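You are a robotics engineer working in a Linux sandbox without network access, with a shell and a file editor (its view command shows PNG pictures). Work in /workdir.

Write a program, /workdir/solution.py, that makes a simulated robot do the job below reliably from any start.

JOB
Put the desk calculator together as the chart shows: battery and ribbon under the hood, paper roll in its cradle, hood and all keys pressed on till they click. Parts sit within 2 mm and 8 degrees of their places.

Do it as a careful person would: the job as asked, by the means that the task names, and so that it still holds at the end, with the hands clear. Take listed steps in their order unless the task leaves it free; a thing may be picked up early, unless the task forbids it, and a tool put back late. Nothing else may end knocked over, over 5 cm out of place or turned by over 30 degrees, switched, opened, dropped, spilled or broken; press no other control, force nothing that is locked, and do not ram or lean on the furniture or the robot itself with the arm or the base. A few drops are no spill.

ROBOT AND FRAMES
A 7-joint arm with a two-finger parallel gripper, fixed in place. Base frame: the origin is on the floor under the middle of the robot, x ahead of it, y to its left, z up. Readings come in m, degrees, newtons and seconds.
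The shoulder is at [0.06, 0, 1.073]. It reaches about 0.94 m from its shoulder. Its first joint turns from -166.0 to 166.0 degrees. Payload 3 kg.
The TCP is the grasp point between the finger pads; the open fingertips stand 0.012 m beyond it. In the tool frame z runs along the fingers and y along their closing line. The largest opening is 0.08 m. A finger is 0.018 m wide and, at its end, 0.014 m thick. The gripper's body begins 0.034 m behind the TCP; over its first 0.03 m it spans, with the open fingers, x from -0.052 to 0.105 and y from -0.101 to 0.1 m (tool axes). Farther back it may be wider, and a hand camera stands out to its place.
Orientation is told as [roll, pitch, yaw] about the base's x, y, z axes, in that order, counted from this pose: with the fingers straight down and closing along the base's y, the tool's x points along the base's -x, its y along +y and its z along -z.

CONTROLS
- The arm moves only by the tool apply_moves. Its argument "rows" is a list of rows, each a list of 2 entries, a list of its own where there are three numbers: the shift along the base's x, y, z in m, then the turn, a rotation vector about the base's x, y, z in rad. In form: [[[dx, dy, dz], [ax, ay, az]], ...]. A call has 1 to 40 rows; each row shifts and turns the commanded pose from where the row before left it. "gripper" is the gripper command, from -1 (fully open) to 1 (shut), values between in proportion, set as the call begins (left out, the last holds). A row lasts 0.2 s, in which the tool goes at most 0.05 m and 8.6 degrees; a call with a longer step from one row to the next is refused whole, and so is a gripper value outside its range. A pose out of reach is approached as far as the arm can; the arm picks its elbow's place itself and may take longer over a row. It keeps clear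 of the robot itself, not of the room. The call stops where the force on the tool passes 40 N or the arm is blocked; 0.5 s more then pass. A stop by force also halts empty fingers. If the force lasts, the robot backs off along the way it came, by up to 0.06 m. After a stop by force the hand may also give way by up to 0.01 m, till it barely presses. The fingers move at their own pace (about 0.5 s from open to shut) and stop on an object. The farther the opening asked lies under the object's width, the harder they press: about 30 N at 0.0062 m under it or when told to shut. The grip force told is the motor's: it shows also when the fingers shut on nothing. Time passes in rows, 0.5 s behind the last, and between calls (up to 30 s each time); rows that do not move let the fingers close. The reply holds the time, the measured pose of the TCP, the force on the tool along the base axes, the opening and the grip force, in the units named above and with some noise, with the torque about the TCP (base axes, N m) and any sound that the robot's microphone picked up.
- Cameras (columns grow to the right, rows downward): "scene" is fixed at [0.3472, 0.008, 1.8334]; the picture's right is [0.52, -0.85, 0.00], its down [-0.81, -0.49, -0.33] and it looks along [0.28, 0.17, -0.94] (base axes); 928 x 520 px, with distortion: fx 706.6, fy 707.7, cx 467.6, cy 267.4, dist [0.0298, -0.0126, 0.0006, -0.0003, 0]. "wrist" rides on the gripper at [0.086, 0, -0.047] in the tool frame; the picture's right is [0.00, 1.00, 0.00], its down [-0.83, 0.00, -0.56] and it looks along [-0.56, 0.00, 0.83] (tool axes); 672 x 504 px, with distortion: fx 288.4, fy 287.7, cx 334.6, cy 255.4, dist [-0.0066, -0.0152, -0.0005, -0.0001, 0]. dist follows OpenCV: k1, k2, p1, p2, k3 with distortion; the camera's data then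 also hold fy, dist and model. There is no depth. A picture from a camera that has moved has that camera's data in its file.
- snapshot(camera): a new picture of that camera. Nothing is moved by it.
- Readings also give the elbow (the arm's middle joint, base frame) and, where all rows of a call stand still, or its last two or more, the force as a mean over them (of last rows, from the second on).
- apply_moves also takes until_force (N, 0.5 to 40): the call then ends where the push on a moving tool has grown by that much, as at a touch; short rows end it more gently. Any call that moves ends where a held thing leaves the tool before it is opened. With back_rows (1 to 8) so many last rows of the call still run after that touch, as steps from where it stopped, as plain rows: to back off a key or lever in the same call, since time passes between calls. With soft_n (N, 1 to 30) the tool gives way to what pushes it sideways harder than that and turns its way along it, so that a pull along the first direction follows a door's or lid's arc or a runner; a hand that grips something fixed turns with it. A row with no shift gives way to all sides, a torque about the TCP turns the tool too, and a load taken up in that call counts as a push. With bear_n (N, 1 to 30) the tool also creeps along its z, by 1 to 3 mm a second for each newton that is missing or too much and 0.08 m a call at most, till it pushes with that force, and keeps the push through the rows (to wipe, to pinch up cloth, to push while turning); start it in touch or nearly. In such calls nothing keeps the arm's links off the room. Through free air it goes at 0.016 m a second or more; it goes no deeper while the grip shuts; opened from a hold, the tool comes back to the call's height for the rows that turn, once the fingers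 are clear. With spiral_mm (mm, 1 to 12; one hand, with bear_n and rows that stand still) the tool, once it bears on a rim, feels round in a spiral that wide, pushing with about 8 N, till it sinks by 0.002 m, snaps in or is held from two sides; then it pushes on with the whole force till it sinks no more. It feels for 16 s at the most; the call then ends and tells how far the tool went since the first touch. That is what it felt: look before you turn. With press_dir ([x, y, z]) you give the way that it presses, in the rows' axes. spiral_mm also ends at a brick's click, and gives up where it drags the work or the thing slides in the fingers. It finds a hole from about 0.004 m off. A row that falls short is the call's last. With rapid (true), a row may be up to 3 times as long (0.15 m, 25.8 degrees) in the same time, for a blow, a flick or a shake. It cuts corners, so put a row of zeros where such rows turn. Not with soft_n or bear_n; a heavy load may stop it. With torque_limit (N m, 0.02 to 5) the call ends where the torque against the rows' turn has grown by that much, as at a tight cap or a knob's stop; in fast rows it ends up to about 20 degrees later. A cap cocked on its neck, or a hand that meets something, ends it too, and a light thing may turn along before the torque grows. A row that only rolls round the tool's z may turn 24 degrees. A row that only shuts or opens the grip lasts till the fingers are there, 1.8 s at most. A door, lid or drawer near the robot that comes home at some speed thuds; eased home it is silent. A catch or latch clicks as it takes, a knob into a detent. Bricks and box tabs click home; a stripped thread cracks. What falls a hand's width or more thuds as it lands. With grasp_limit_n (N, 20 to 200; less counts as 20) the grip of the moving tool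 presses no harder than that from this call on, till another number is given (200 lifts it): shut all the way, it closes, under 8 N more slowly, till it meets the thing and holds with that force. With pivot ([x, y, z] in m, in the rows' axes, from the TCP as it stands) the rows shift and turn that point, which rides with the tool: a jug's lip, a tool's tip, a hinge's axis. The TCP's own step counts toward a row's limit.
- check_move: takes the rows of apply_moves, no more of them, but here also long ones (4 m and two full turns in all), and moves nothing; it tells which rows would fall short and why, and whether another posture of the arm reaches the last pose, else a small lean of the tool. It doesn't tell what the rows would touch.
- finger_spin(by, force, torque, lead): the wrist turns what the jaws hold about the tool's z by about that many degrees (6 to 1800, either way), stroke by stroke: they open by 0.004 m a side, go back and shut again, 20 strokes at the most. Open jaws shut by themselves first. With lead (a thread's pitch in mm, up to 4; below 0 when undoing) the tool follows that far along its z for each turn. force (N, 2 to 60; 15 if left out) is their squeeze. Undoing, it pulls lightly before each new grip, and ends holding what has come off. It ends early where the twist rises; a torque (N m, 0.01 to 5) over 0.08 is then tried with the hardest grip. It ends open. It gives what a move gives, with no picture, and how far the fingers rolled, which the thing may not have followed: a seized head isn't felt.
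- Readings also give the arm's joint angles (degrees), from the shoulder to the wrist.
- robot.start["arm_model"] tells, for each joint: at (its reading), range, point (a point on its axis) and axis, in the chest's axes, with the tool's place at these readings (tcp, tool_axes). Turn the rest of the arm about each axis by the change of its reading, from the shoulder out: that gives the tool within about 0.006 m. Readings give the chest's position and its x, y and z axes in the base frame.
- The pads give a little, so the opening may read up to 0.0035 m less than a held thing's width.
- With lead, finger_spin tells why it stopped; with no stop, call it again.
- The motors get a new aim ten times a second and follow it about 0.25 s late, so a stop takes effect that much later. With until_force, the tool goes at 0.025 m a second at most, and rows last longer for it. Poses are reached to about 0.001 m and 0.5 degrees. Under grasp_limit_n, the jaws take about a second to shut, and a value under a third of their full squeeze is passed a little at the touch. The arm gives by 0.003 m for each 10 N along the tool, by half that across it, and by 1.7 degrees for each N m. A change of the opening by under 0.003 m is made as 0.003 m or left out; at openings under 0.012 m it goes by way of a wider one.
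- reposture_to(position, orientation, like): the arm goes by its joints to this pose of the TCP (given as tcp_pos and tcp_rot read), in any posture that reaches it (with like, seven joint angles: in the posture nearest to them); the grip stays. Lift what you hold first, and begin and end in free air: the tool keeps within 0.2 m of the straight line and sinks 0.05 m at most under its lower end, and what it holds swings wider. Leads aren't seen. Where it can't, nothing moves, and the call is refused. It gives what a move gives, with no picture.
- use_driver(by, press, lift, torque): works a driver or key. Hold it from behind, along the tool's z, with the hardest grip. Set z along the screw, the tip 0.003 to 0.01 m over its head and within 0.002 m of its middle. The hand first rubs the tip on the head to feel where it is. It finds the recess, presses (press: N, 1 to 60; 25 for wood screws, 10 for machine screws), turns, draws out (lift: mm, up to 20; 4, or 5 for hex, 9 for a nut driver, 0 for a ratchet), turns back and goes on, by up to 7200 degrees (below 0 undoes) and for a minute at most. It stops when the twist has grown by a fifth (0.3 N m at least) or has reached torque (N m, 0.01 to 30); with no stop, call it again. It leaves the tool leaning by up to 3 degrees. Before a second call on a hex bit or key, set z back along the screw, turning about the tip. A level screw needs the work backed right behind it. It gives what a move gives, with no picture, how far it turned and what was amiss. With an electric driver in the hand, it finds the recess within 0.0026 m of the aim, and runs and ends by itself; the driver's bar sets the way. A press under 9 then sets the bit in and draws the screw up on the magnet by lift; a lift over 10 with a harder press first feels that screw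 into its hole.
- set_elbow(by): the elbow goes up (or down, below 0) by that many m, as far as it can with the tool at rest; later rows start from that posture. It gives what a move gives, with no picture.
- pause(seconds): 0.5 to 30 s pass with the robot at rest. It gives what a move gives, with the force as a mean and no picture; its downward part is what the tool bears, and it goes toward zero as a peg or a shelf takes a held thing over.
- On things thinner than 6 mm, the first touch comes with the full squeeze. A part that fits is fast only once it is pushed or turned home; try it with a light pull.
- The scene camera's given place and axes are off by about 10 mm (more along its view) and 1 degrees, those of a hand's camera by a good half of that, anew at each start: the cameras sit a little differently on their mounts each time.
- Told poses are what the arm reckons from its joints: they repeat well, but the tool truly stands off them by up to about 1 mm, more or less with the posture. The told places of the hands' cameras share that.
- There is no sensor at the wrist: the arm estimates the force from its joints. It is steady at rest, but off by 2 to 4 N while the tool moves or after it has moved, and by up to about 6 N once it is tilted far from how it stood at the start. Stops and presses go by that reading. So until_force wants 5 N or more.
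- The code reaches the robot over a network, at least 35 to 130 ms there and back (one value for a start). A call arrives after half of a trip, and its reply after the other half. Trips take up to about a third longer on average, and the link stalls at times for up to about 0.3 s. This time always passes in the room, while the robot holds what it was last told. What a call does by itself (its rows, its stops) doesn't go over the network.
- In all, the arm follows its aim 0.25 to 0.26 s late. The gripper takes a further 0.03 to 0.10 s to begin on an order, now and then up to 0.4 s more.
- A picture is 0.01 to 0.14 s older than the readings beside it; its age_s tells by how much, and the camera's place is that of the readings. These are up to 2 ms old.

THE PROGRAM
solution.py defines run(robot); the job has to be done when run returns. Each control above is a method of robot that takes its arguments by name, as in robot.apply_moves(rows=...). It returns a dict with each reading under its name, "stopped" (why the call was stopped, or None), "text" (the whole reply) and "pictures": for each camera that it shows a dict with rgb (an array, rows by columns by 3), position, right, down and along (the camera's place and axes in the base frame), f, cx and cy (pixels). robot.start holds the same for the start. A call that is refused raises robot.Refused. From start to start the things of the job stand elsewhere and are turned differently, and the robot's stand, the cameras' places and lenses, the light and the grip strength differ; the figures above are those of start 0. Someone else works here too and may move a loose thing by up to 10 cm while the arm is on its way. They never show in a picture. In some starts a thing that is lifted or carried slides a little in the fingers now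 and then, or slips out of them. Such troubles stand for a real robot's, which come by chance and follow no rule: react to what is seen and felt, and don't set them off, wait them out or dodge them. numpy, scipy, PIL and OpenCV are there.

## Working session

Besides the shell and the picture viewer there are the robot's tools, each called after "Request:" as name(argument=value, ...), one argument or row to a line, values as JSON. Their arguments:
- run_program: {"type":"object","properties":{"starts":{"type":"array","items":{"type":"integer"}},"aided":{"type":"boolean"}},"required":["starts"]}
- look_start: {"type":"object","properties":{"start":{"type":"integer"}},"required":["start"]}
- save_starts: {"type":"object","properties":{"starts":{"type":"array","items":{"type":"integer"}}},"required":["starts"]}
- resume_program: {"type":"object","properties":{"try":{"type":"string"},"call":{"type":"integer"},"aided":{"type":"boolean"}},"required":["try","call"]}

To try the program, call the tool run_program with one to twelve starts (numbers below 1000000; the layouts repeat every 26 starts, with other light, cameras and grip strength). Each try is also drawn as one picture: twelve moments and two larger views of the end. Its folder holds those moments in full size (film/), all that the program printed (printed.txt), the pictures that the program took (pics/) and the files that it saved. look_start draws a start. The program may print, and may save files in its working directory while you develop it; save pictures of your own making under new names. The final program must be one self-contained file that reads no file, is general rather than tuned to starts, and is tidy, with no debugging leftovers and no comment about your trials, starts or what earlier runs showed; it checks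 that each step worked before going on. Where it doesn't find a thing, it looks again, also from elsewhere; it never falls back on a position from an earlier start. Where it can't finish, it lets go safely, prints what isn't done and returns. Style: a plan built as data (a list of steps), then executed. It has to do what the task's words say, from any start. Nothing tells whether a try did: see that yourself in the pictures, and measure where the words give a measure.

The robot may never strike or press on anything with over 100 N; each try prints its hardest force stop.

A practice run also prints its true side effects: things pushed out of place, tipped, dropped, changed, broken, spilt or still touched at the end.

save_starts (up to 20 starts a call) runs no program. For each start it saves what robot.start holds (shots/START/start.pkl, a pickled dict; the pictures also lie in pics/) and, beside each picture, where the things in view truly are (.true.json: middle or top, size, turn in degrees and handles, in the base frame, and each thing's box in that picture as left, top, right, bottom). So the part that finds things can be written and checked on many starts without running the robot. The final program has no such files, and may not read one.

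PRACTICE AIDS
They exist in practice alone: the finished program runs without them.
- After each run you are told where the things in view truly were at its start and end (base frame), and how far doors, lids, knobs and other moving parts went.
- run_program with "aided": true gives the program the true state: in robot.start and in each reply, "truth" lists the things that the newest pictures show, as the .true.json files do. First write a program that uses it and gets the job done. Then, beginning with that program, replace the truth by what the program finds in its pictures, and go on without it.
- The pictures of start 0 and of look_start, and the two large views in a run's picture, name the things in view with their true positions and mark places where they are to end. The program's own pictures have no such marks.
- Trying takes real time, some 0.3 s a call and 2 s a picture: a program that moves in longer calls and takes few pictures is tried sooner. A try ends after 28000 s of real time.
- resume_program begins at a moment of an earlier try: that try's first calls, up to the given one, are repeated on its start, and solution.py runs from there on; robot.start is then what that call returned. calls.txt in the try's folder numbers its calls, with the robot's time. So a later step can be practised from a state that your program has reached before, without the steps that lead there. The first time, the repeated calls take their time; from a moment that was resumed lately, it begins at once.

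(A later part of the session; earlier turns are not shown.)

Request:
run_program(
  starts=[53,29,30,31,33,34,35,36,37,38,39,40],
  aided=true,
)

```text
start 53: the program ran to its end; ended at 733 s after 462 calls; force stops 0; side effects: none; picture: runs/026_start53/film.png
truly, at the start (base frame, m): desk calculator middle [0.109, 0.673, 0.813], turned 87.0 degrees; block battery middle [0.533, 0.669, 0.789], turned 143.0 degrees; ribbon cassette middle [0.396, 0.692, 0.789], turned -5.0 degrees; calculator paper roll middle [-0.073, 0.743, 0.802], turned -4.0 degrees; seven keycap middle [0.27, 0.702, 0.787], turned -1.0 degrees; eight keycap middle [0.277, 0.639, 0.787], turned -125.0 degrees; nine keycap middle [0.096, 0.531, 0.787], turned 121.0 degrees; clear keycap middle [-0.086, 0.633, 0.787], turned -75.0 degrees; four keycap middle [0.283, 0.76, 0.787], turned 91.0 degrees; five keycap middle [-0.207, 0.56, 0.787], turned 44.0 degrees; six keycap middle [0.399, 0.554, 0.787], turned -50.0 degrees; subtotal keycap middle [0.345, 0.671, 0.787], turned -29.0 degrees; one keycap middle [0.234, 0.533, 0.787], turned -33.0 degrees; two keycap middle [0.415, 0.747, 0.787], turned 40.0 degrees; three keycap middle [-0.042, 0.617, 0.787], turned 119.0 degrees; add keycap middle [-0.201, 0.679, 0.787], turned -100.0 degrees
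truly, at the end (base frame, m): desk calculator middle [0.109, 0.673, 0.813], turned 87.0 degrees; block battery middle [0.178, 0.735, 0.825], turned 87.0 degrees; ribbon cassette middle [0.127, 0.738, 0.825], turned 87.0 degrees; calculator paper roll middle [0.047, 0.742, 0.842], turned 87.0 degrees; seven keycap middle [0.102, 0.593, 0.828], turned 87.0 degrees; eight keycap middle [0.103, 0.621, 0.828], turned 89.0 degrees; nine keycap middle [0.105, 0.649, 0.828], turned 87.0 degrees; clear keycap middle [0.107, 0.677, 0.828], turned 87.0 degrees; four keycap middle [0.13, 0.591, 0.828], turned 85.0 degrees; five keycap middle [0.131, 0.619, 0.828], turned 87.0 degrees; six keycap middle [0.133, 0.647, 0.828], turned 85.0 degrees; subtotal keycap middle [0.135, 0.675, 0.828], turned 87.0 degrees; one keycap middle [0.158, 0.59, 0.828], turned 87.0 degrees; two keycap middle [0.159, 0.618, 0.828], turned 87.0 degrees; three keycap middle [0.161, 0.646, 0.828], turned 87.0 degrees; add keycap middle [0.176, 0.673, 0.828], turned 87.0 degrees
fit the hood: the hood does not go in
The calculator is put together.
seated 18 real 1029

start 29: the program ran to its end; ended at 758 s after 452 calls; force stops 0; side effects: none; picture: runs/026_start29/film.png
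truly, at the start (base frame, m): desk calculator middle [0.544, 0.46, 0.813], turned -45.0 degrees; block battery middle [0.643, 0.247, 0.789], turned -180.0 degrees; ribbon cassette middle [0.81, 0.314, 0.789], turned -48.0 degrees; calculator paper roll middle [0.273, 0.711, 0.802], turned 152.0 degrees; seven keycap middle [0.415, 0.639, 0.787], turned -100.0 degrees; eight keycap middle [0.508, 0.622, 0.787], turned -96.0 degrees; nine keycap middle [0.34, 0.501, 0.787], turned -175.0 degrees; clear keycap middle [0.288, 0.57, 0.787], turned -133.0 degrees; four keycap middle [0.588, 0.291, 0.787], turned 104.0 degrees; five keycap middle [0.456, 0.687, 0.787], turned 97.0 degrees; six keycap middle [0.694, 0.359, 0.787], turned -151.0 degrees; subtotal keycap middle [0.749, 0.344, 0.787], turned -29.0 degrees; one keycap middle [0.501, 0.322, 0.787], turned -25.0 degrees; two keycap middle [0.885, 0.141, 0.787], turned 17.0 degrees; three keycap middle [0.349, 0.719, 0.787], turned -71.0 degrees; add keycap middle [0.404, 0.564, 0.787], turned -129.0 degrees
truly, at the end (base frame, m): desk calculator middle [0.545, 0.46, 0.813], turned -45.0 degrees; block battery middle [0.545, 0.367, 0.825], turned -45.0 degrees; ribbon cassette middle [0.582, 0.404, 0.825], turned -45.0 degrees; calculator paper roll middle [0.638, 0.46, 0.842], turned -45.0 degrees; seven keycap middle [0.49, 0.518, 0.828], turned -45.0 degrees; eight keycap middle [0.51, 0.498, 0.828], turned -45.0 degrees; nine keycap middle [0.53, 0.479, 0.828], turned -45.0 degrees; clear keycap middle [0.549, 0.459, 0.828], turned -45.0 degrees; four keycap middle [0.47, 0.498, 0.828], turned -45.0 degrees; five keycap middle [0.49, 0.479, 0.828], turned -45.0 degrees; six keycap middle [0.51, 0.459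, 0.828], turned -45.0 degrees; subtotal keycap middle [0.53, 0.439, 0.828], turned -45.0 degrees; one keycap middle [0.45, 0.479, 0.828], turned -45.0 degrees; two keycap middle [0.47, 0.459, 0.828], turned -45.0 degrees; three keycap middle [0.49, 0.439, 0.828], turned -45.0 degrees; add keycap middle [0.5, 0.409, 0.828], turned -45.0 degrees
The calculator is put together.
seated 18 real 1067

start 30: the program ran to its end; ended at 1115 s after 525 calls; force stops 0; side effects: none; picture: runs/026_start30/film.png
truly, at the start (base frame, m): desk calculator middle [0.459, 0.547, 0.813], turned -50.0 degrees; block battery middle [0.67, 0.368, 0.789], turned 171.0 degrees; ribbon cassette middle [0.62, 0.489, 0.789], turned 152.0 degrees; calculator paper roll middle [0.233, 0.798, 0.802], turned -68.0 degrees; seven keycap middle [0.366, 0.698, 0.787], turned -107.0 degrees; eight keycap middle [0.658, 0.451, 0.787], turned 106.0 degrees; nine keycap middle [0.189, 0.754, 0.787], turned 48.0 degrees; clear keycap middle [0.317, 0.636, 0.787], turned -106.0 degrees; four keycap middle [0.594, 0.341, 0.787], turned 128.0 degrees; five keycap middle [0.328, 0.738, 0.787], turned -50.0 degrees; six keycap middle [0.547, 0.33, 0.787], turned 54.0 degrees; subtotal keycap middle [0.492, 0.377, 0.787], turned -31.0 degrees; one keycap middle [0.236, 0.657, 0.787], turned -79.0 degrees; two keycap middle [0.58, 0.428, 0.787], turned -144.0 degrees; three keycap middle [0.287, 0.661, 0.787], turned -48.0 degrees; add keycap middle [0.142, 0.697, 0.787], turned 41.0 degrees
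truly, at the end (base frame, m): desk calculator middle [0.459, 0.547, 0.813], turned -50.0 degrees; block battery middle [0.451, 0.454, 0.825], turned -50.0 degrees; ribbon cassette middle [0.491, 0.488, 0.825], turned -50.0 degrees; calculator paper roll middle [0.552, 0.539, 0.842], turned -50.0 degrees; seven keycap middle [0.41, 0.61, 0.828], turned -50.0 degrees; eight keycap middle [0.428, 0.588, 0.828], turned -50.0 degrees; nine keycap middle [0.446, 0.567, 0.828], turned -51.0 degrees; clear keycap middle [0.464, 0.546, 0.828], turned -51.0 degrees; four keycap middle [0.388, 0.592, 0.828], turned -50.0 degrees; five keycap middle [0.406, 0.57, 0.828], turned -50.0 degrees; six keycap middle [0.424, 0.549, 0.829], turned -50.0 degrees; subtotal keycap middle [0.442, 0.528, 0.828], turned -47.0 degrees; one keycap middle [0.367, 0.574, 0.828], turned -50.0 degrees; two keycap middle [0.385, 0.552, 0.828], turned -48.0 degrees; three keycap middle [0.403, 0.531, 0.828], turned -50.0 degrees; add keycap middle [0.41, 0.501, 0.828], turned -51.0 degrees
fit the 6: a move was stopped: stopped in row 19: the held thing left the tool; the commanded pose is now the measured one
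fit the 6: the hand cannot get at the 6
fit the 6: the hand cannot get at the 6
fit the 6: the hand cannot get at the 6
fit the 6: the hand cannot get at the 6
fit the 6: the hand cannot get at the 6
fit the 6: the hand cannot get at the 6
fit the 6: the hand cannot get at the 6
Not done: fit the 6
seated 17 real 1534

start 31: the program ran to its end; ended at 1028 s after 583 calls; force stops 0; side effects: none; picture: runs/026_start31/film.png
truly, at the start (base frame, m): desk calculator middle [0.651, 0.212, 0.813], turned -45.0 degrees; block battery middle [0.802, -0.005, 0.789], turned -50.0 degrees; ribbon cassette middle [0.904, 0.048, 0.789], turned 104.0 degrees; calculator paper roll middle [0.341, 0.419, 0.802], turned 51.0 degrees; seven keycap middle [0.442, 0.373, 0.787], turned 47.0 degrees; eight keycap middle [0.562, 0.312, 0.787], turned 45.0 degrees; nine keycap middle [0.417, 0.333, 0.787], turned -150.0 degrees; clear keycap middle [0.557, 0.456, 0.787], turned -2.0 degrees; four keycap middle [0.833, 0.065, 0.787], turned 3.0 degrees; five keycap middle [0.478, 0.342, 0.787], turned -55.0 degrees; six keycap middle [0.735, -0.022, 0.787], turned -100.0 degrees; subtotal keycap middle [0.806, 0.109, 0.787], turned 25.0 degrees; one keycap middle [0.391, 0.374, 0.787], turned 119.0 degrees; two keycap middle [0.824, 0.17, 0.787], turned 76.0 degrees; three keycap middle [0.515, 0.413, 0.787], turned -170.0 degrees; add keycap middle [0.488, 0.273, 0.787], turned 28.0 degrees
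truly, at the end (base frame, m): desk calculator middle [0.651, 0.212, 0.813], turned -45.0 degrees; block battery middle [0.651, 0.12, 0.825], turned -45.0 degrees; ribbon cassette middle [0.689, 0.156, 0.825], turned -45.0 degrees; calculator paper roll middle [0.744, 0.212, 0.842], turned -45.0 degrees; seven keycap middle [0.596, 0.271, 0.828], turned -45.0 degrees; eight keycap middle [0.616, 0.251, 0.828], turned -48.0 degrees; nine keycap middle [0.636, 0.231, 0.828], turned -46.0 degrees; clear keycap middle [0.656, 0.211, 0.828], turned -45.0 degrees; four keycap middle [0.576, 0.251, 0.828], turned -45.0 degrees; five keycap middle [0.596, 0.231, 0.828], turned -49.0 degrees; six keycap middle [0.616, 0.211, 0.828], turned -45.0 degrees; subtotal keycap middle [0.636, 0.192, 0.828], turned -45.0 degrees; one keycap middle [0.557, 0.231, 0.828], turned -45.0 degrees; two keycap middle [0.576, 0.212, 0.828], turned -45.0 degrees; three keycap middle [0.596, 0.192, 0.828], turned -46.0 degrees; add keycap middle [0.606, 0.162, 0.828], turned -46.0 degrees
fit the 6: a move was stopped: stopped in row 6: the held thing left the tool; the commanded pose is now the measured one
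fit the 5: a move was stopped: stopped in row 8: the held thing left the tool; the commanded pose is now the measured one
The calculator is put together.
seated 18 real 1297

start 33: the program ran to its end; ended at 1578 s after 780 calls; force stops 1, the hardest at 40 N; side effects: none; picture: runs/026_start33/film.png
truly, at the start (base frame, m): desk calculator middle [0.615, 0.247, 0.813], turned -45.0 degrees; block battery middle [0.694, 0.031, 0.789], turned 72.0 degrees; ribbon cassette middle [0.79, 0.079, 0.789], turned -17.0 degrees; calculator paper roll middle [0.337, 0.49, 0.802], turned 112.0 degrees; seven keycap middle [0.434, 0.545, 0.787], turned -173.0 degrees; eight keycap middle [0.804, -0.032, 0.787], turned 109.0 degrees; nine keycap middle [0.445, 0.497, 0.787], turned -144.0 degrees; clear keycap middle [0.436, 0.319, 0.787], turned 44.0 degrees; four keycap middle [0.881, 0.09, 0.787], turned 174.0 degrees; five keycap middle [0.538, 0.376, 0.787], turned 18.0 degrees; six keycap middle [0.752, -0.056, 0.787], turned -82.0 degrees; subtotal keycap middle [0.693, 0.107, 0.787], turned -78.0 degrees; one keycap middle [0.37, 0.333, 0.787], turned 20.0 degrees; two keycap middle [0.757, 0.181, 0.787], turned -29.0 degrees; three keycap middle [0.48, 0.303, 0.787], turned 160.0 degrees; add keycap middle [0.564, 0.412, 0.787], turned 60.0 degrees
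truly, at the end (base frame, m): desk calculator middle [0.615, 0.248, 0.813], turned -45.0 degrees; block battery middle [0.616, 0.155, 0.825], turned -46.0 degrees; ribbon cassette middle [0.652, 0.191, 0.825], turned -45.0 degrees; calculator paper roll middle [0.708, 0.248, 0.842], turned -45.0 degrees; seven keycap middle [0.561, 0.307, 0.828], turned -45.0 degrees; eight keycap middle [0.58, 0.287, 0.828], turned -45.0 degrees; nine keycap middle [0.6, 0.267, 0.828], turned -45.0 degrees; clear keycap middle [0.62, 0.247, 0.828], turned -50.0 degrees; four keycap middle [0.541, 0.287, 0.828], turned -45.0 degrees; five keycap middle [0.566, 0.272, 0.83], turned -45.0 degrees; six keycap middle [0.58, 0.247, 0.828], turned -45.0 degrees; subtotal keycap middle [0.6, 0.227, 0.828], turned -45.0 degrees; one keycap middle [0.521, 0.267, 0.828], turned -45.0 degrees; two keycap middle [0.541, 0.247, 0.828], turned -42.0 degrees; three keycap middle [0.561, 0.227, 0.828], turned -45.0 degrees; add keycap middle [0.57, 0.198, 0.828], turned -45.0 degrees
fit the hood: a move was stopped: stopped in row 1: the force on the tool passed its limit at 40 N (the readings are from after the stop); the commanded pose is now the measured one
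fit the 5: the 5 did not go home
self.study(part, sighting.frame) for sighting in sightings if sighting.score > 0.4)
               ~~~~~~~~~~^^^^^^^^^^^^^^^^^^^^^^
  File "solution.py", line 1770, in g
    r=f(self,*a,**k)
  File "solution.py", line 1416, in study
    if part in desk.notice(pictures, part):
               ~~~~~~~~~~~^^^^^^^^^^^^^^^^
  File "solution.py", line 1794, in notice
    try: return _n(self,p,*a)
                ~~^^^^^^^^^^^
  File "solution.py", line 1766, in g
    if time.time()-T0>CAP: raise RuntimeError('time cap')
                           ^^^^^^^^^^^^^^^^^^^^^^^^^^^^^^
RuntimeError: time cap

seated 17 real 2016

start 34: the program ran to its end; ended at 735 s after 443 calls; force stops 0; side effects: none; picture: runs/026_start34/film.png
truly, at the start (base frame, m): desk calculator middle [0.474, 0.46, 0.813], turned -45.0 degrees; block battery middle [0.583, 0.297, 0.789], turned 142.0 degrees; ribbon cassette middle [0.628, 0.355, 0.789], turned -50.0 degrees; calculator paper roll middle [0.227, 0.705, 0.802], turned 113.0 degrees; seven keycap middle [0.281, 0.643, 0.787], turned -2.0 degrees; eight keycap middle [0.697, 0.372, 0.787], turned -78.0 degrees; nine keycap middle [0.352, 0.592, 0.787], turned -95.0 degrees; clear keycap middle [0.24, 0.612, 0.787], turned -173.0 degrees; four keycap middle [0.706, 0.319, 0.787], turned 124.0 degrees; five keycap middle [0.155, 0.636, 0.787], turned -15.0 degrees; six keycap middle [0.594, 0.232, 0.787], turned 35.0 degrees; subtotal keycap middle [0.57, 0.195, 0.787], turned -84.0 degrees; one keycap middle [0.177, 0.588, 0.787], turned 114.0 degrees; two keycap middle [0.807, 0.243, 0.787], turned -52.0 degrees; three keycap middle [0.289, 0.532, 0.787], turned -110.0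 degrees; add keycap middle [0.347, 0.68, 0.787], turned 7.0 degrees
truly, at the end (base frame, m): desk calculator middle [0.472, 0.457, 0.813], turned -46.0 degrees; block battery middle [0.47, 0.364, 0.825], turned -46.0 degrees; ribbon cassette middle [0.508, 0.401, 0.825], turned -47.0 degrees; calculator paper roll middle [0.565, 0.456, 0.842], turned -46.0 degrees; seven keycap middle [0.419, 0.517, 0.828], turned -49.0 degrees; eight keycap middle [0.438, 0.497, 0.828], turned -46.0 degrees; nine keycap middle [0.458, 0.477, 0.828], turned -46.0 degrees; clear keycap middle [0.477, 0.457, 0.828], turned -47.0 degrees; four keycap middle [0.398, 0.498, 0.828], turned -46.0 degrees; five keycap middle [0.418, 0.477, 0.828], turned -44.0 degrees; six keycap middle [0.437, 0.457, 0.828], turned -48.0 degrees; subtotal keycap middle [0.457, 0.437, 0.828], turned -46.0 degrees; one keycap middle [0.378, 0.478, 0.828], turned -46.0 degrees; two keycap middle [0.398, 0.458, 0.828], turned -47.0 degrees; three keycap middle [0.417, 0.438, 0.828], turned -46.0 degrees; add keycap middle [0.427, 0.408, 0.828], turned -46.0 degrees
fit the roll: the roll slid in the fingers
The calculator is put together.
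seated 18 real 1030

start 35: the program ran to its end; ended at 931 s after 512 calls; force stops 1, the hardest at 40 N; side effects: none; picture: runs/026_start35/film.png
truly, at the start (base frame, m): desk calculator middle [0.474, 0.318, 0.813], turned -45.0 degrees; block battery middle [0.596, 0.031, 0.789], turned 141.0 degrees; ribbon cassette middle [0.661, 0.161, 0.789], turned -111.0 degrees; calculator paper roll middle [0.296, 0.421, 0.802], turned 26.0 degrees; seven keycap middle [0.437, 0.501, 0.787], turned -107.0 degrees; eight keycap middle [0.608, 0.212, 0.787], turned 84.0 degrees; nine keycap middle [0.378, 0.416, 0.787], turned -1.0 degrees; clear keycap middle [0.401, 0.527, 0.787], turned 109.0 degrees; four keycap middle [0.538, 0.181, 0.787], turned 90.0 degrees; five keycap middle [0.222, 0.468, 0.787], turned 152.0 degrees; six keycap middle [0.639, -0.007, 0.787], turned 89.0 degrees; subtotal keycap middle [0.597, 0.112, 0.787], turned -75.0 degrees; one keycap middle [0.244, 0.549, 0.787], turned -165.0 degrees; two keycap middle [0.638, 0.081, 0.787], turned -155.0 degrees; three keycap middle [0.305, 0.345, 0.787], turned 84.0 degrees; add keycap middle [0.351, 0.5, 0.787], turned 155.0 degrees
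truly, at the end (base frame, m): desk calculator middle [0.472, 0.315, 0.813], turned -44.0 degrees; block battery middle [0.474, 0.223, 0.825], turned -44.0 degrees; ribbon cassette middle [0.511, 0.261, 0.825], turned -44.0 degrees; calculator paper roll middle [0.565, 0.317, 0.842], turned -44.0 degrees; seven keycap middle [0.417, 0.373, 0.828], turned -44.0 degrees; eight keycap middle [0.437, 0.354, 0.828], turned -41.0 degrees; nine keycap middle [0.457, 0.334, 0.828], turned -44.0 degrees; clear keycap middle [0.477, 0.315, 0.828], turned -43.0 degrees; four keycap middle [0.397, 0.353, 0.828], turned -44.0 degrees; five keycap middle [0.417, 0.333, 0.828], turned -44.0 degrees; six keycap middle [0.437, 0.314, 0.828], turned -45.0 degrees; subtotal keycap middle [0.458, 0.295, 0.828], turned -44.0 degrees; one keycap middle [0.378, 0.333, 0.828], turned -44.0 degrees; two keycap middle [0.398, 0.313, 0.828], turned -44.0 degrees; three keycap middle [0.418, 0.294, 0.828], turned -46.0 degrees; add keycap middle [0.428, 0.264, 0.828], turned -44.0 degrees
fit the battery: the battery slid in the fingers
fit the hood: the hood slid in the fingers
The calculator is put together.
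seated 18 real 1256

start 36: the program ran to its end; ended at 799 s after 459 calls; force stops 0; side effects: none; picture: runs/026_start36/film.png
truly, at the start (base frame, m): desk calculator middle [0.474, 0.46, 0.813], turned -45.0 degrees; block battery middle [0.624, 0.248, 0.789], turned 107.0 degrees; ribbon cassette middle [0.663, 0.396, 0.789], turned -62.0 degrees; calculator paper roll middle [0.192, 0.677, 0.802], turned -129.0 degrees; seven keycap middle [0.382, 0.561, 0.787], turned 99.0 degrees; eight keycap middle [0.591, 0.198, 0.787], turned -151.0 degrees; nine keycap middle [0.359, 0.644, 0.787], turned -135.0 degrees; clear keycap middle [0.287, 0.497, 0.787], turned 2.0 degrees; four keycap middle [0.602, 0.345, 0.787], turned 164.0 degrees; five keycap middle [0.336, 0.6, 0.787], turned 94.0 degrees; six keycap middle [0.739, 0.34, 0.787], turned 55.0 degrees; subtotal keycap middle [0.702, 0.106, 0.787], turned -18.0 degrees; one keycap middle [0.314, 0.558, 0.787], turned -62.0 degrees; two keycap middle [0.754, 0.142, 0.787], turned 77.0 degrees; three keycap middle [0.407, 0.623, 0.787], turned 166.0 degrees; add keycap middle [0.215, 0.571, 0.787], turned -10.0 degrees
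truly, at the end (base frame, m): desk calculator middle [0.474, 0.46, 0.813], turned -45.0 degrees; block battery middle [0.476, 0.368, 0.826], turned -44.0 degrees; ribbon cassette middle [0.512, 0.404, 0.825], turned -45.0 degrees; calculator paper roll middle [0.567, 0.46, 0.842], turned 135.0 degrees; seven keycap middle [0.419, 0.518, 0.828], turned -45.0 degrees; eight keycap middle [0.439, 0.499, 0.828], turned -45.0 degrees; nine keycap middle [0.459, 0.479, 0.828], turned -45.0 degrees; clear keycap middle [0.479, 0.459, 0.828], turned -45.0 degrees; four keycap middle [0.4, 0.499, 0.828], turned -41.0 degrees; five keycap middle [0.419, 0.479, 0.828], turned -45.0 degrees; six keycap middle [0.439, 0.459, 0.828], turned -45.0 degrees; subtotal keycap middle [0.459, 0.439, 0.828], turned -39.0 degrees; one keycap middle [0.38, 0.479, 0.828], turned -45.0 degrees; two keycap middle [0.4, 0.459, 0.828], turned -45.0 degrees; three keycap middle [0.419, 0.439, 0.828], turned -44.0 degrees; add keycap middle [0.429, 0.41, 0.828], turned -45.0 degrees
fit the roll: a move was stopped: stopped in row 9: the held thing left the tool; the commanded pose is now the measured one
The calculator is put together.
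seated 18 real 1114

start 37: the program ran to its end; ended at 757 s after 485 calls; force stops 0; side effects: none; picture: runs/026_start37/film.png
truly, at the start (base frame, m): desk calculator middle [0.31, 0.56, 0.813], turned 0.0 degrees; block battery middle [0.556, 0.476, 0.789], turned -172.0 degrees; ribbon cassette middle [0.57, 0.658, 0.789], turned 2.0 degrees; calculator paper roll middle [-0.048, 0.58, 0.802], turned 123.0 degrees; seven keycap middle [0.142, 0.504, 0.787], turned 46.0 degrees; eight keycap middle [0.61, 0.59, 0.787], turned 1.0 degrees; nine keycap middle [0.112, 0.566, 0.787], turned 142.0 degrees; clear keycap middle [0.165, 0.668, 0.787], turned 123.0 degrees; four keycap middle [0.607, 0.528, 0.787], turned 10.0 degrees; five keycap middle [0.068, 0.515, 0.787], turned 37.0 degrees; six keycap middle [0.461, 0.658, 0.787], turned -17.0 degrees; subtotal keycap middle [0.537, 0.541, 0.787], turned 169.0 degrees; one keycap middle [0.475, 0.595, 0.787], turned 105.0 degrees; two keycap middle [0.493, 0.445, 0.787], turned 27.0 degrees; three keycap middle [0.166, 0.454, 0.787], turned 85.0 degrees; add keycap middle [0.052, 0.597, 0.787], turned -52.0 degrees
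truly, at the end (base frame, m): desk calculator middle [0.31, 0.56, 0.813], turned 0.0 degrees; block battery middle [0.376, 0.495, 0.825], turned 0.0 degrees; ribbon cassette middle [0.377, 0.547, 0.825], turned 0.0 degrees; calculator paper roll middle [0.377, 0.626, 0.842], turned 0.0 degrees; seven keycap middle [0.23, 0.563, 0.828], turned 0.0 degrees; eight keycap middle [0.258, 0.563, 0.828], turned 0.0 degrees; nine keycap middle [0.286, 0.563, 0.828], turned 0.0 degrees; clear keycap middle [0.314, 0.563, 0.828], turned 0.0 degrees; four keycap middle [0.23, 0.535, 0.828], turned -1.0 degrees; five keycap middle [0.258, 0.535, 0.828], turned 0.0 degrees; six keycap middle [0.286, 0.535, 0.828], turned 1.0 degrees; subtotal keycap middle [0.314, 0.535, 0.828], turned 0.0 degrees; one keycap middle [0.23, 0.507, 0.828], turned 0.0 degrees; two keycap middle [0.258, 0.507, 0.828], turned 0.0 degrees; three keycap middle [0.286, 0.507, 0.828], turned 3.0 degrees; add keycap middle [0.314, 0.493, 0.828], turned 0.0 degrees
fit the battery: the battery does not go in
The calculator is put together.
seated 18 real 1048

start 38: the program ran to its end; ended at 727 s after 467 calls; force stops 0; side effects: none; picture: runs/026_start38/film.png
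truly, at the start (base frame, m): desk calculator middle [0.474, 0.46, 0.813], turned -45.0 degrees; block battery middle [0.663, 0.285, 0.789], turned -149.0 degrees; ribbon cassette middle [0.762, 0.214, 0.789], turned 103.0 degrees; calculator paper roll middle [0.218, 0.636, 0.802], turned 157.0 degrees; seven keycap middle [0.29, 0.485, 0.787], turned -98.0 degrees; eight keycap middle [0.535, 0.316, 0.787], turned 33.0 degrees; nine keycap middle [0.352, 0.713, 0.787], turned -130.0 degrees; clear keycap middle [0.237, 0.527, 0.787], turned -83.0 degrees; four keycap middle [0.762, 0.131, 0.787], turned 91.0 degrees; five keycap middle [0.41, 0.598, 0.787], turned 27.0 degrees; six keycap middle [0.593, 0.316, 0.787], turned 147.0 degrees; subtotal keycap middle [0.633, 0.416, 0.787], turned -178.0 degrees; one keycap middle [0.37, 0.561, 0.787], turned -50.0 degrees; two keycap middle [0.771, 0.287, 0.787], turned -37.0 degrees; three keycap middle [0.27, 0.755, 0.787], turned -163.0 degrees; add keycap middle [0.287, 0.564, 0.787], turned -159.0 degrees
truly, at the end (base frame, m): desk calculator middle [0.474, 0.46, 0.813], turned -45.0 degrees; block battery middle [0.474, 0.367, 0.825], turned -45.0 degrees; ribbon cassette middle [0.512, 0.403, 0.825], turned -45.0 degrees; calculator paper roll middle [0.567, 0.46, 0.842], turned -45.0 degrees; seven keycap middle [0.419, 0.518, 0.828], turned -45.0 degrees; eight keycap middle [0.439, 0.499, 0.828], turned -41.0 degrees; nine keycap middle [0.459, 0.479, 0.828], turned -45.0 degrees; clear keycap middle [0.479, 0.459, 0.828], turned -45.0 degrees; four keycap middle [0.4, 0.499, 0.828], turned -45.0 degrees; five keycap middle [0.419, 0.479, 0.828], turned -45.0 degrees; six keycap middle [0.439,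 0.459, 0.828], turned -45.0 degrees; subtotal keycap middle [0.459, 0.439, 0.828], turned -44.0 degrees; one keycap middle [0.38, 0.479, 0.828], turned -45.0 degrees; two keycap middle [0.4, 0.459, 0.828], turned -45.0 degrees; three keycap middle [0.419, 0.439, 0.828], turned -42.0 degrees; add keycap middle [0.429, 0.41, 0.828], turned -45.0 degrees
The calculator is put together.
seated 18 real 1002

start 39: the program ran to its end; ended at 764 s after 474 calls; force stops 0; side effects: none; picture: runs/026_start39/film.png
truly, at the start (base frame, m): desk calculator middle [0.544, 0.247, 0.813], turned -45.0 degrees; block battery middle [0.713, -0.069, 0.789], turned -171.0 degrees; ribbon cassette middle [0.808, 0.044, 0.789], turned 153.0 degrees; calculator paper roll middle [0.334, 0.491, 0.802], turned -174.0 degrees; seven keycap middle [0.369, 0.57, 0.787], turned -106.0 degrees; eight keycap middle [0.793, -0.1, 0.787], turned -31.0 degrees; nine keycap middle [0.433, 0.35, 0.787], turned -54.0 degrees; clear keycap middle [0.48, 0.459, 0.787], turned -110.0 degrees; four keycap middle [0.774, -0.008, 0.787], turned 15.0 degrees; five keycap middle [0.421, 0.431, 0.787], turned 6.0 degrees; six keycap middle [0.711, 0.085, 0.787], turned -173.0 degrees; subtotal keycap middle [0.609, 0.045, 0.787], turned 51.0 degrees; one keycap middle [0.41, 0.314, 0.787], turned -127.0 degrees; two keycap middle [0.649, 0.096, 0.787], turned -158.0 degrees; three keycap middle [0.364, 0.333, 0.787], turned 31.0 degrees; add keycap middle [0.283, 0.415, 0.787], turned 133.0 degrees
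truly, at the end (base frame, m): desk calculator middle [0.545, 0.248, 0.813], turned -45.0 degrees; block battery middle [0.545, 0.155, 0.825], turned -45.0 degrees; ribbon cassette middle [0.582, 0.192, 0.825], turned -45.0 degrees; calculator paper roll middle [0.638, 0.248, 0.842], turned 135.0 degrees; seven keycap middle [0.49, 0.306, 0.828], turned -45.0 degrees; eight keycap middle [0.51, 0.286, 0.828], turned -42.0 degrees; nine keycap middle [0.53, 0.267, 0.828], turned -44.0 degrees; clear keycap middle [0.55, 0.247, 0.828], turned -45.0 degrees; four keycap middle [0.47, 0.286, 0.828], turned -44.0 degrees; five keycap middle [0.49, 0.267, 0.828], turned -45.0 degrees; six keycap middle [0.51, 0.247, 0.828], turned -43.0 degrees; subtotal keycap middle [0.53, 0.227, 0.828], turned -45.0 degrees; one keycap middle [0.451, 0.267, 0.828], turned -46.0 degrees; two keycap middle [0.47, 0.247, 0.828], turned -45.0 degrees; three keycap middle [0.49, 0.227, 0.828], turned -46.0 degrees; add keycap middle [0.5, 0.197, 0.828], turned -45.0 degrees
The calculator is put together.
seated 18 real 1056

start 40: the program ran to its end; ended at 1376 s after 654 calls; force stops 1, the hardest at 130 N; side effects: dc six is still touched; picture: runs/026_start40/film.png
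truly, at the start (base frame, m): desk calculator middle [0.403, 0.46, 0.813], turned -45.0 degrees; block battery middle [0.585, 0.191, 0.789], turned 41.0 degrees; ribbon cassette middle [0.607, 0.244, 0.789], turned 26.0 degrees; calculator paper roll middle [0.286, 0.553, 0.802], turned 53.0 degrees; seven keycap middle [0.218, 0.537, 0.787], turned 107.0 degrees; eight keycap middle [0.578, 0.123, 0.787], turned -153.0 degrees; nine keycap middle [0.196, 0.735, 0.787], turned -106.0 degrees; clear keycap middle [0.142, 0.574, 0.787], turned 72.0 degrees; four keycap middle [0.525, 0.211, 0.787], turned -46.0 degrees; five keycap middle [0.295, 0.639, 0.787], turned -87.0 degrees; six keycap middle [0.691, 0.096, 0.787], turned -101.0 degrees; subtotal keycap middle [0.525, 0.378, 0.787], turned 159.0 degrees; one keycap middle [0.346, 0.654, 0.787], turned -68.0 degrees; two keycap middle [0.489, 0.323, 0.787], turned 56.0 degrees; three keycap middle [0.233, 0.711, 0.787], turned -29.0 degrees; add keycap middle [0.199, 0.662, 0.787], turned -1.0 degrees
truly, at the end (base frame, m): desk calculator middle [0.402, 0.457, 0.813], turned -44.0 degrees; block battery middle [0.404, 0.364, 0.825], turned -44.0 degrees; ribbon cassette middle [0.44, 0.401, 0.825], turned -45.0 degrees; calculator paper roll middle [0.495, 0.458, 0.842], turned -44.0 degrees; seven keycap middle [0.347, 0.515, 0.828], turned -44.0 degrees; eight keycap middle [0.367, 0.495, 0.828], turned -44.0 degrees; nine keycap middle [0.387, 0.476, 0.828], turned -44.0 degrees; clear keycap middle [0.407, 0.456, 0.828], turned -41.0 degrees; four keycap middle [0.327, 0.495, 0.828], turned -44.0 degrees; five keycap middle [0.347, 0.475, 0.828], turned -44.0 degrees; six keycap middle [0.368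, 0.455, 0.841], turned -44.0 degrees; subtotal keycap middle [0.382, 0.45, 0.825], turned 136.0 degrees; one keycap middle [0.308, 0.475, 0.828], turned -44.0 degrees; two keycap middle [0.328, 0.455, 0.828], turned -42.0 degrees; three keycap middle [0.348, 0.435, 0.828], turned -44.0 degrees; add keycap middle [0.358, 0.406, 0.828], turned -44.0 degrees
fit the ADD: a move was stopped: stopped in row 8: the held thing left the tool; the commanded pose is now the measured one
fit the ST: the ST did not go home
fit the ST: the hand cannot get at the ST
fit the ST: the hand cannot get at the ST
fit the ST: the hand cannot get at the ST
fit the 6: the 6 does not go in
fit the 6: the 6 does not go in
fit the 6: the 6 does not go in
fit the 6: the 6 does not go in
fit the ST: the hand cannot get at the ST
fit the ST: the hand cannot get at the ST
fit the ST: the hand cannot get at the ST
fit the ST: the hand cannot get at the ST
fit the 6: the 6 does not go in
fit the 6: the 6 does not go in
fit the 6: the 6 does not go in
y", line 1811, in run
    try: _run(robot)
         ~~~~^^^^^^^
  File "solution.py", line 1716, in run
    if carry_out(step, job):
       ~~~~~~~~~^^^^^^^^^^^
  File "solution.py", line 1707, in carry_out
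    if isinstance(attempt("get clear", job.recover) or trouble, Missing):
                  ~~~~~~~^^^^^^^^^^^^^^^^^^^^^^^^^^
  File "solution.py", line 1695, in attempt
    action(*arguments)
    ~~~~~~^^^^^^^^^^^^
  File "solution.py", line 1766, in g
    if time.time()-T0>CAP: raise RuntimeError('time cap')
                           ^^^^^^^^^^^^^^^^^^^^^^^^^^^^^^
RuntimeError: time cap

seated 16 real 2011
```

```bash
cd /workdir && grep -n "passed its limit\|blocked" runs/026_*/dev.txt | cut -c1-260; n=$(grep -n "install:ST" runs/026_start40/dev.txt | head -1 | cut -d: -f1); sed -n "$n,+62p" runs/026_start40/dev.txt | cut -c1-190
```

```text
runs/026_start33/dev.txt:149:   #95 t144 n1   [65.31 -70.98 77.15 | -0.1 -19.8 89.5] e(0.3 -0.9 4.8) w50.7 F(1 1 0) q(19 -1 -67)  stopped in row 1: the force on the tool passed its limit at 40 N (the readings are from after the stop); the commanded pose is now
runs/026_start33/dev.txt:150:     TROUBLE insert:hood a move was stopped: stopped in row 1: the force on the tool passed its limit at 40 N (the readings are from after the stop); the commanded pose is now the measured one
runs/026_start33/dev.txt:151:     TROUBLE install:hood a move was stopped: stopped in row 1: the force on the tool passed its limit at 40 N (the readings are from after the stop); the commanded pose is now the measured one
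runs/026_start35/dev.txt:730:   #420 t761 n8  uf [171.82 -60.76 21.18 | 0.0 9.6 -15.8] e(0.3 0.1 1.0) w18.0 F(-0 -3 0) q(30 -13 52)  stopped in row 8: the force on the tool passed its limit at 40 N (the readings are from after the stop); the commanded pose is 
runs/026_start40/dev.txt:561:   #332 t568 n4   [8.54 -22.58 61.18 | -0.4 -0.1 -180.0] e(4.7 3.2 12.9) w0.0 F(8 -10 30) q(36 15 -75)  stopped in row 4: the force on the tool passed its limit at 130 N (the readings are from after the stop); the commanded pose is
 install:ST real 763
  pick:ST real 763
   approach:ST real 763
   #310 t532 n15   [12.11 -91.85 260.13 | 0.3 0.1 97.6] e(0.1 -0.1 0.1) w0.0 F(-0 -1 -1) q(92 -38 6)  
   #311 STRAIGHTEN [51.4, -9.4, 1.4, 134.2, 0.7, 55.2, -0.7] None
     -> plan_grip ('[-6.32 0.00 20.96 | 0.0 10.0 180.0]', 'seat', 25, 37)
   #312 t538 n12 op25  [202.09 54.56 120.33 | -0.1 9.7 24.1] e(-0.5 0.2 -0.5) w25.0 F(-1 -0 -1) q(40 -8 44)  
   #313 look 80
     -> notice ST:0.98 4:0.83 8:0.74
   #314 t540 n5   [148.26 29.97 51.14 | -0.1 9.7 24.2] e(-0.2 -0.2 0.3) w25.0 F(-1 -0 -0) q(42 -6 45)  
   #315 look 81
     -> examine ('ST', 0.91, '[0.02 0.11 0.27 | 0.2 0.0 -0.3]')
     -> examine ('ST', 0.82, '[0.46 0.13 0.64 | 0.1 -0.0 -0.1]')
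   #316 t542 n1   [148.48 30.31 38.14 | -0.0 10.4 23.7] e(-0.1 0.4 -0.0) w25.0 F(-2 -0 -1) q(44 -7 44)  
   #317 t543 n6  uf [148.69 29.66 21.74 | -0.0 10.4 23.7] e(0.1 -0.2 0.6) w25.0 F(-1 -0 -0) q(43 -6 44)  
   #318 t544 n1 op0  [148.69 29.66 21.74 | -0.0 10.4 23.7] e(0.1 -0.2 0.6) w17.8 F(-1 0 -0) q(43 -6 44)  
     -> pick [-6.32 0.00 21.55 | 0.0 10.0 180.0]True
  insert:ST real 777
   #319 t550 n25   [-3.72 -25.01 87.07 | 0.0 10.2 179.8] e(-0.4 -0.0 0.5) w17.8 F(-0 -0 0) q(45 10 -63)  
   #320 look 82
     -> fit_part ('[2.28 0.31 1.32 | 0.8 -1.7 -0.1]', 0.86, 0.93)
     -> fit_calculator ('[-0.02 -0.07 0.19 | 0.0 0.0 -0.1]', 1.0, 58)
   #321 t551 n1   [-3.79 -24.88 75.58 | -0.1 10.2 179.7] e(-0.5 0.3 0.0) w17.8 F(0 -1 0) q(45 10 -62)  
   #322 t553 n6  uf [-3.65 -25.17 68.68 | 0.0 10.2 179.7] e(-0.3 0.0 0.1) w17.8 F(-0 0 0) q(45 10 -62)  
   #323 t554 n1 op25  [-3.58 -25.24 68.68 | 0.0 10.2 -179.8] e(-0.3 -0.0 0.1) w24.8 F(0 1 0) q(45 10 -62)  
  press:ST real 791
   #324 t555 n3   [2.57 -24.78 79.18 | 0.0 0.1 -180.0] e(-0.4 0.2 1.1) w24.8 F(1 -1 0) q(37 16 -75)  
   #325 t556 n1 op0  [3.20 -25.00 78.28 | 0.0 0.1 -180.0] e(0.3 -0.1 0.0) w0.0 F(1 -0 0) q(37 16 -75)  
   #326 t559 n8  uf [3.42 -24.80 66.88 | -0.1 0.1 -180.0] e(0.4 0.2 1.8) w0.0 F(2 -0 4) q(37 15 -75)  
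   #327 t560 n5   [3.36 -24.31 66.58 | -0.2 0.0 -180.0] e(0.3 0.7 4.5) w0.0 F(2 -1 9) q(37 15 -75)  
   #328 t562 n5   [3.08 -23.31 66.38 | -0.2 -0.1 -180.0] e(0.0 1.7 7.3) w0.0 F(1 -3 15) q(37 15 -75)  
   #329 t564 n5   [3.65 -22.89 65.98 | -0.5 -0.2 -180.0] e(0.5 2.4 9.9) w0.0 F(1 -2 20) q(37 15 -75)  
   #330 t565 n5   [3.66 -22.33 65.68 | -0.6 -0.2 -180.0] e(0.4 3.1 12.6) w0.0 F(2 -3 27) q(37 15 -75)  
   #331 t567 n5   [4.02 -21.70 65.38 | -0.8 -0.3 -180.0] e(0.5 3.9 15.3) w0.0 F(3 -4 31) q(37 15 -75)  
   #332 t568 n4   [8.54 -22.58 61.18 | -0.4 -0.1 -180.0] e(4.7 3.2 12.9) w0.0 F(8 -10 30) q(36 15 -75)  stopped in row 4: the force on the tool passed its limit at 130 N (the readings are fr
   #333 t570 n4   [8.54 -22.58 61.18 | -0.4 0.0 -180.0] e(-1.1 0.2 1.9) w0.0 F(-5 2 5) q(37 15 -75)  
   #334 t571 n5   [8.61 -22.94 61.18 | -0.2 -0.1 179.9] e(-0.4 0.1 4.9) w0.0 F(-7 -1 12) q(36 15 -75)  
  press:ST real 819
   #335 t572 n2   [4.34 -24.59 77.68 | -0.4 -0.1 179.8] e(1.4 0.4 -0.4) w0.0 F(-0 -1 0) q(36 16 -75)  
   #336 t573 n1 op0  [3.92 -24.30 77.48 | -0.4 -0.1 179.8] e(0.3 0.5 -0.4) w0.0 F(-1 -1 -0) q(36 16 -75)  
   #337 t575 n8  uf [4.20 -24.60 67.08 | 0.0 0.1 179.9] e(1.2 0.4 2.0) w0.0 F(-1 -1 0) q(37 16 -75)  TOUCH  8: the force on the tool changed by
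   #338 t577 n5   [4.21 -24.03 66.98 | -0.1 0.0 179.9] e(1.1 0.9 2.9) w0.0 F(-2 -2 6) q(36 16 -75)  
   #339 t578 n5   [4.00 -23.82 66.98 | -0.2 0.0 179.9] e(0.9 1.3 5.9) w0.0 F(-1 -3 13) q(36 16 -75)  
   #340 t580 n5   [4.00 -23.82 66.88 | -0.4 -0.1 179.9] e(0.8 1.5 8.8) w0.0 F(-4 -4 19) q(36 16 -75)  
   #341 t582 n5   [4.07 -23.75 66.78 | -0.5 -0.2 -180.0] e(0.8 1.9 11.7) w0.0 F(-5 -6 26) q(36 16 -75)  
   #342 t583 n5   [4.00 -23.67 66.68 | -0.7 -0.3 -180.0] e(0.7 2.7 14.6) w0.0 F(-4 -7 32) q(36 16 -75)  
   #343 t585 n4   [4.07 -23.75 66.68 | -0.9 -0.3 -180.0] e(0.6 3.2 16.1) w0.0 F(-3 -5 33) q(36 16 -75)  
   #344 t586 n4   [4.07 -23.75 66.68 | -0.9 -0.3 -180.0] e(0.5 3.6 17.2) w0.0 F(-4 -5 35) q(36 16 -75)  
     TROUBLE install:ST the ST did not go home
 recover real 840
   #345 t587 n2   [4.81 -26.92 78.69 | 0.0 0.1 179.8] e(1.2 0.4 -0.8) w0.0 F(-0 -0 -1) q(36 17 -75)  
 install:ST real 842
  pick:ST real 842
   approach:ST real 842
    study:ST real 842
   #346 t593 n25 op80  [-16.46 -27.54 149.77 | -0.1 -0.1 9.7] e(0.4 0.0 0.7) w79.9 F(-1 -0 0) q(57 -2 90)  
   #347 look 83
   #348 t596 n14 op80  [5.53 -44.90 149.40 | 0.1 0.1 97.4] e(-0.0 -0.2 0.3) w79.9 F(-0 -0 -0) q(47 6 1)  
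   #349 look 84
   #350 t600 n14 op80  [22.90 -22.49 149.19 | 0.1 0.1 -174.6] e(0.1 -0.2 0.1) w79.9 F(-1 0 0) q(41 10 -88)  
   #351 look 85
   #352 t604 n15 op80  [0.06 -4.98 149.16 | 0.1 0.1 -82.6] e(-0.2 0.1 0.1) w79.9 F(-0 -0 0) q(32 22 -174)  
   #353 look 86
```

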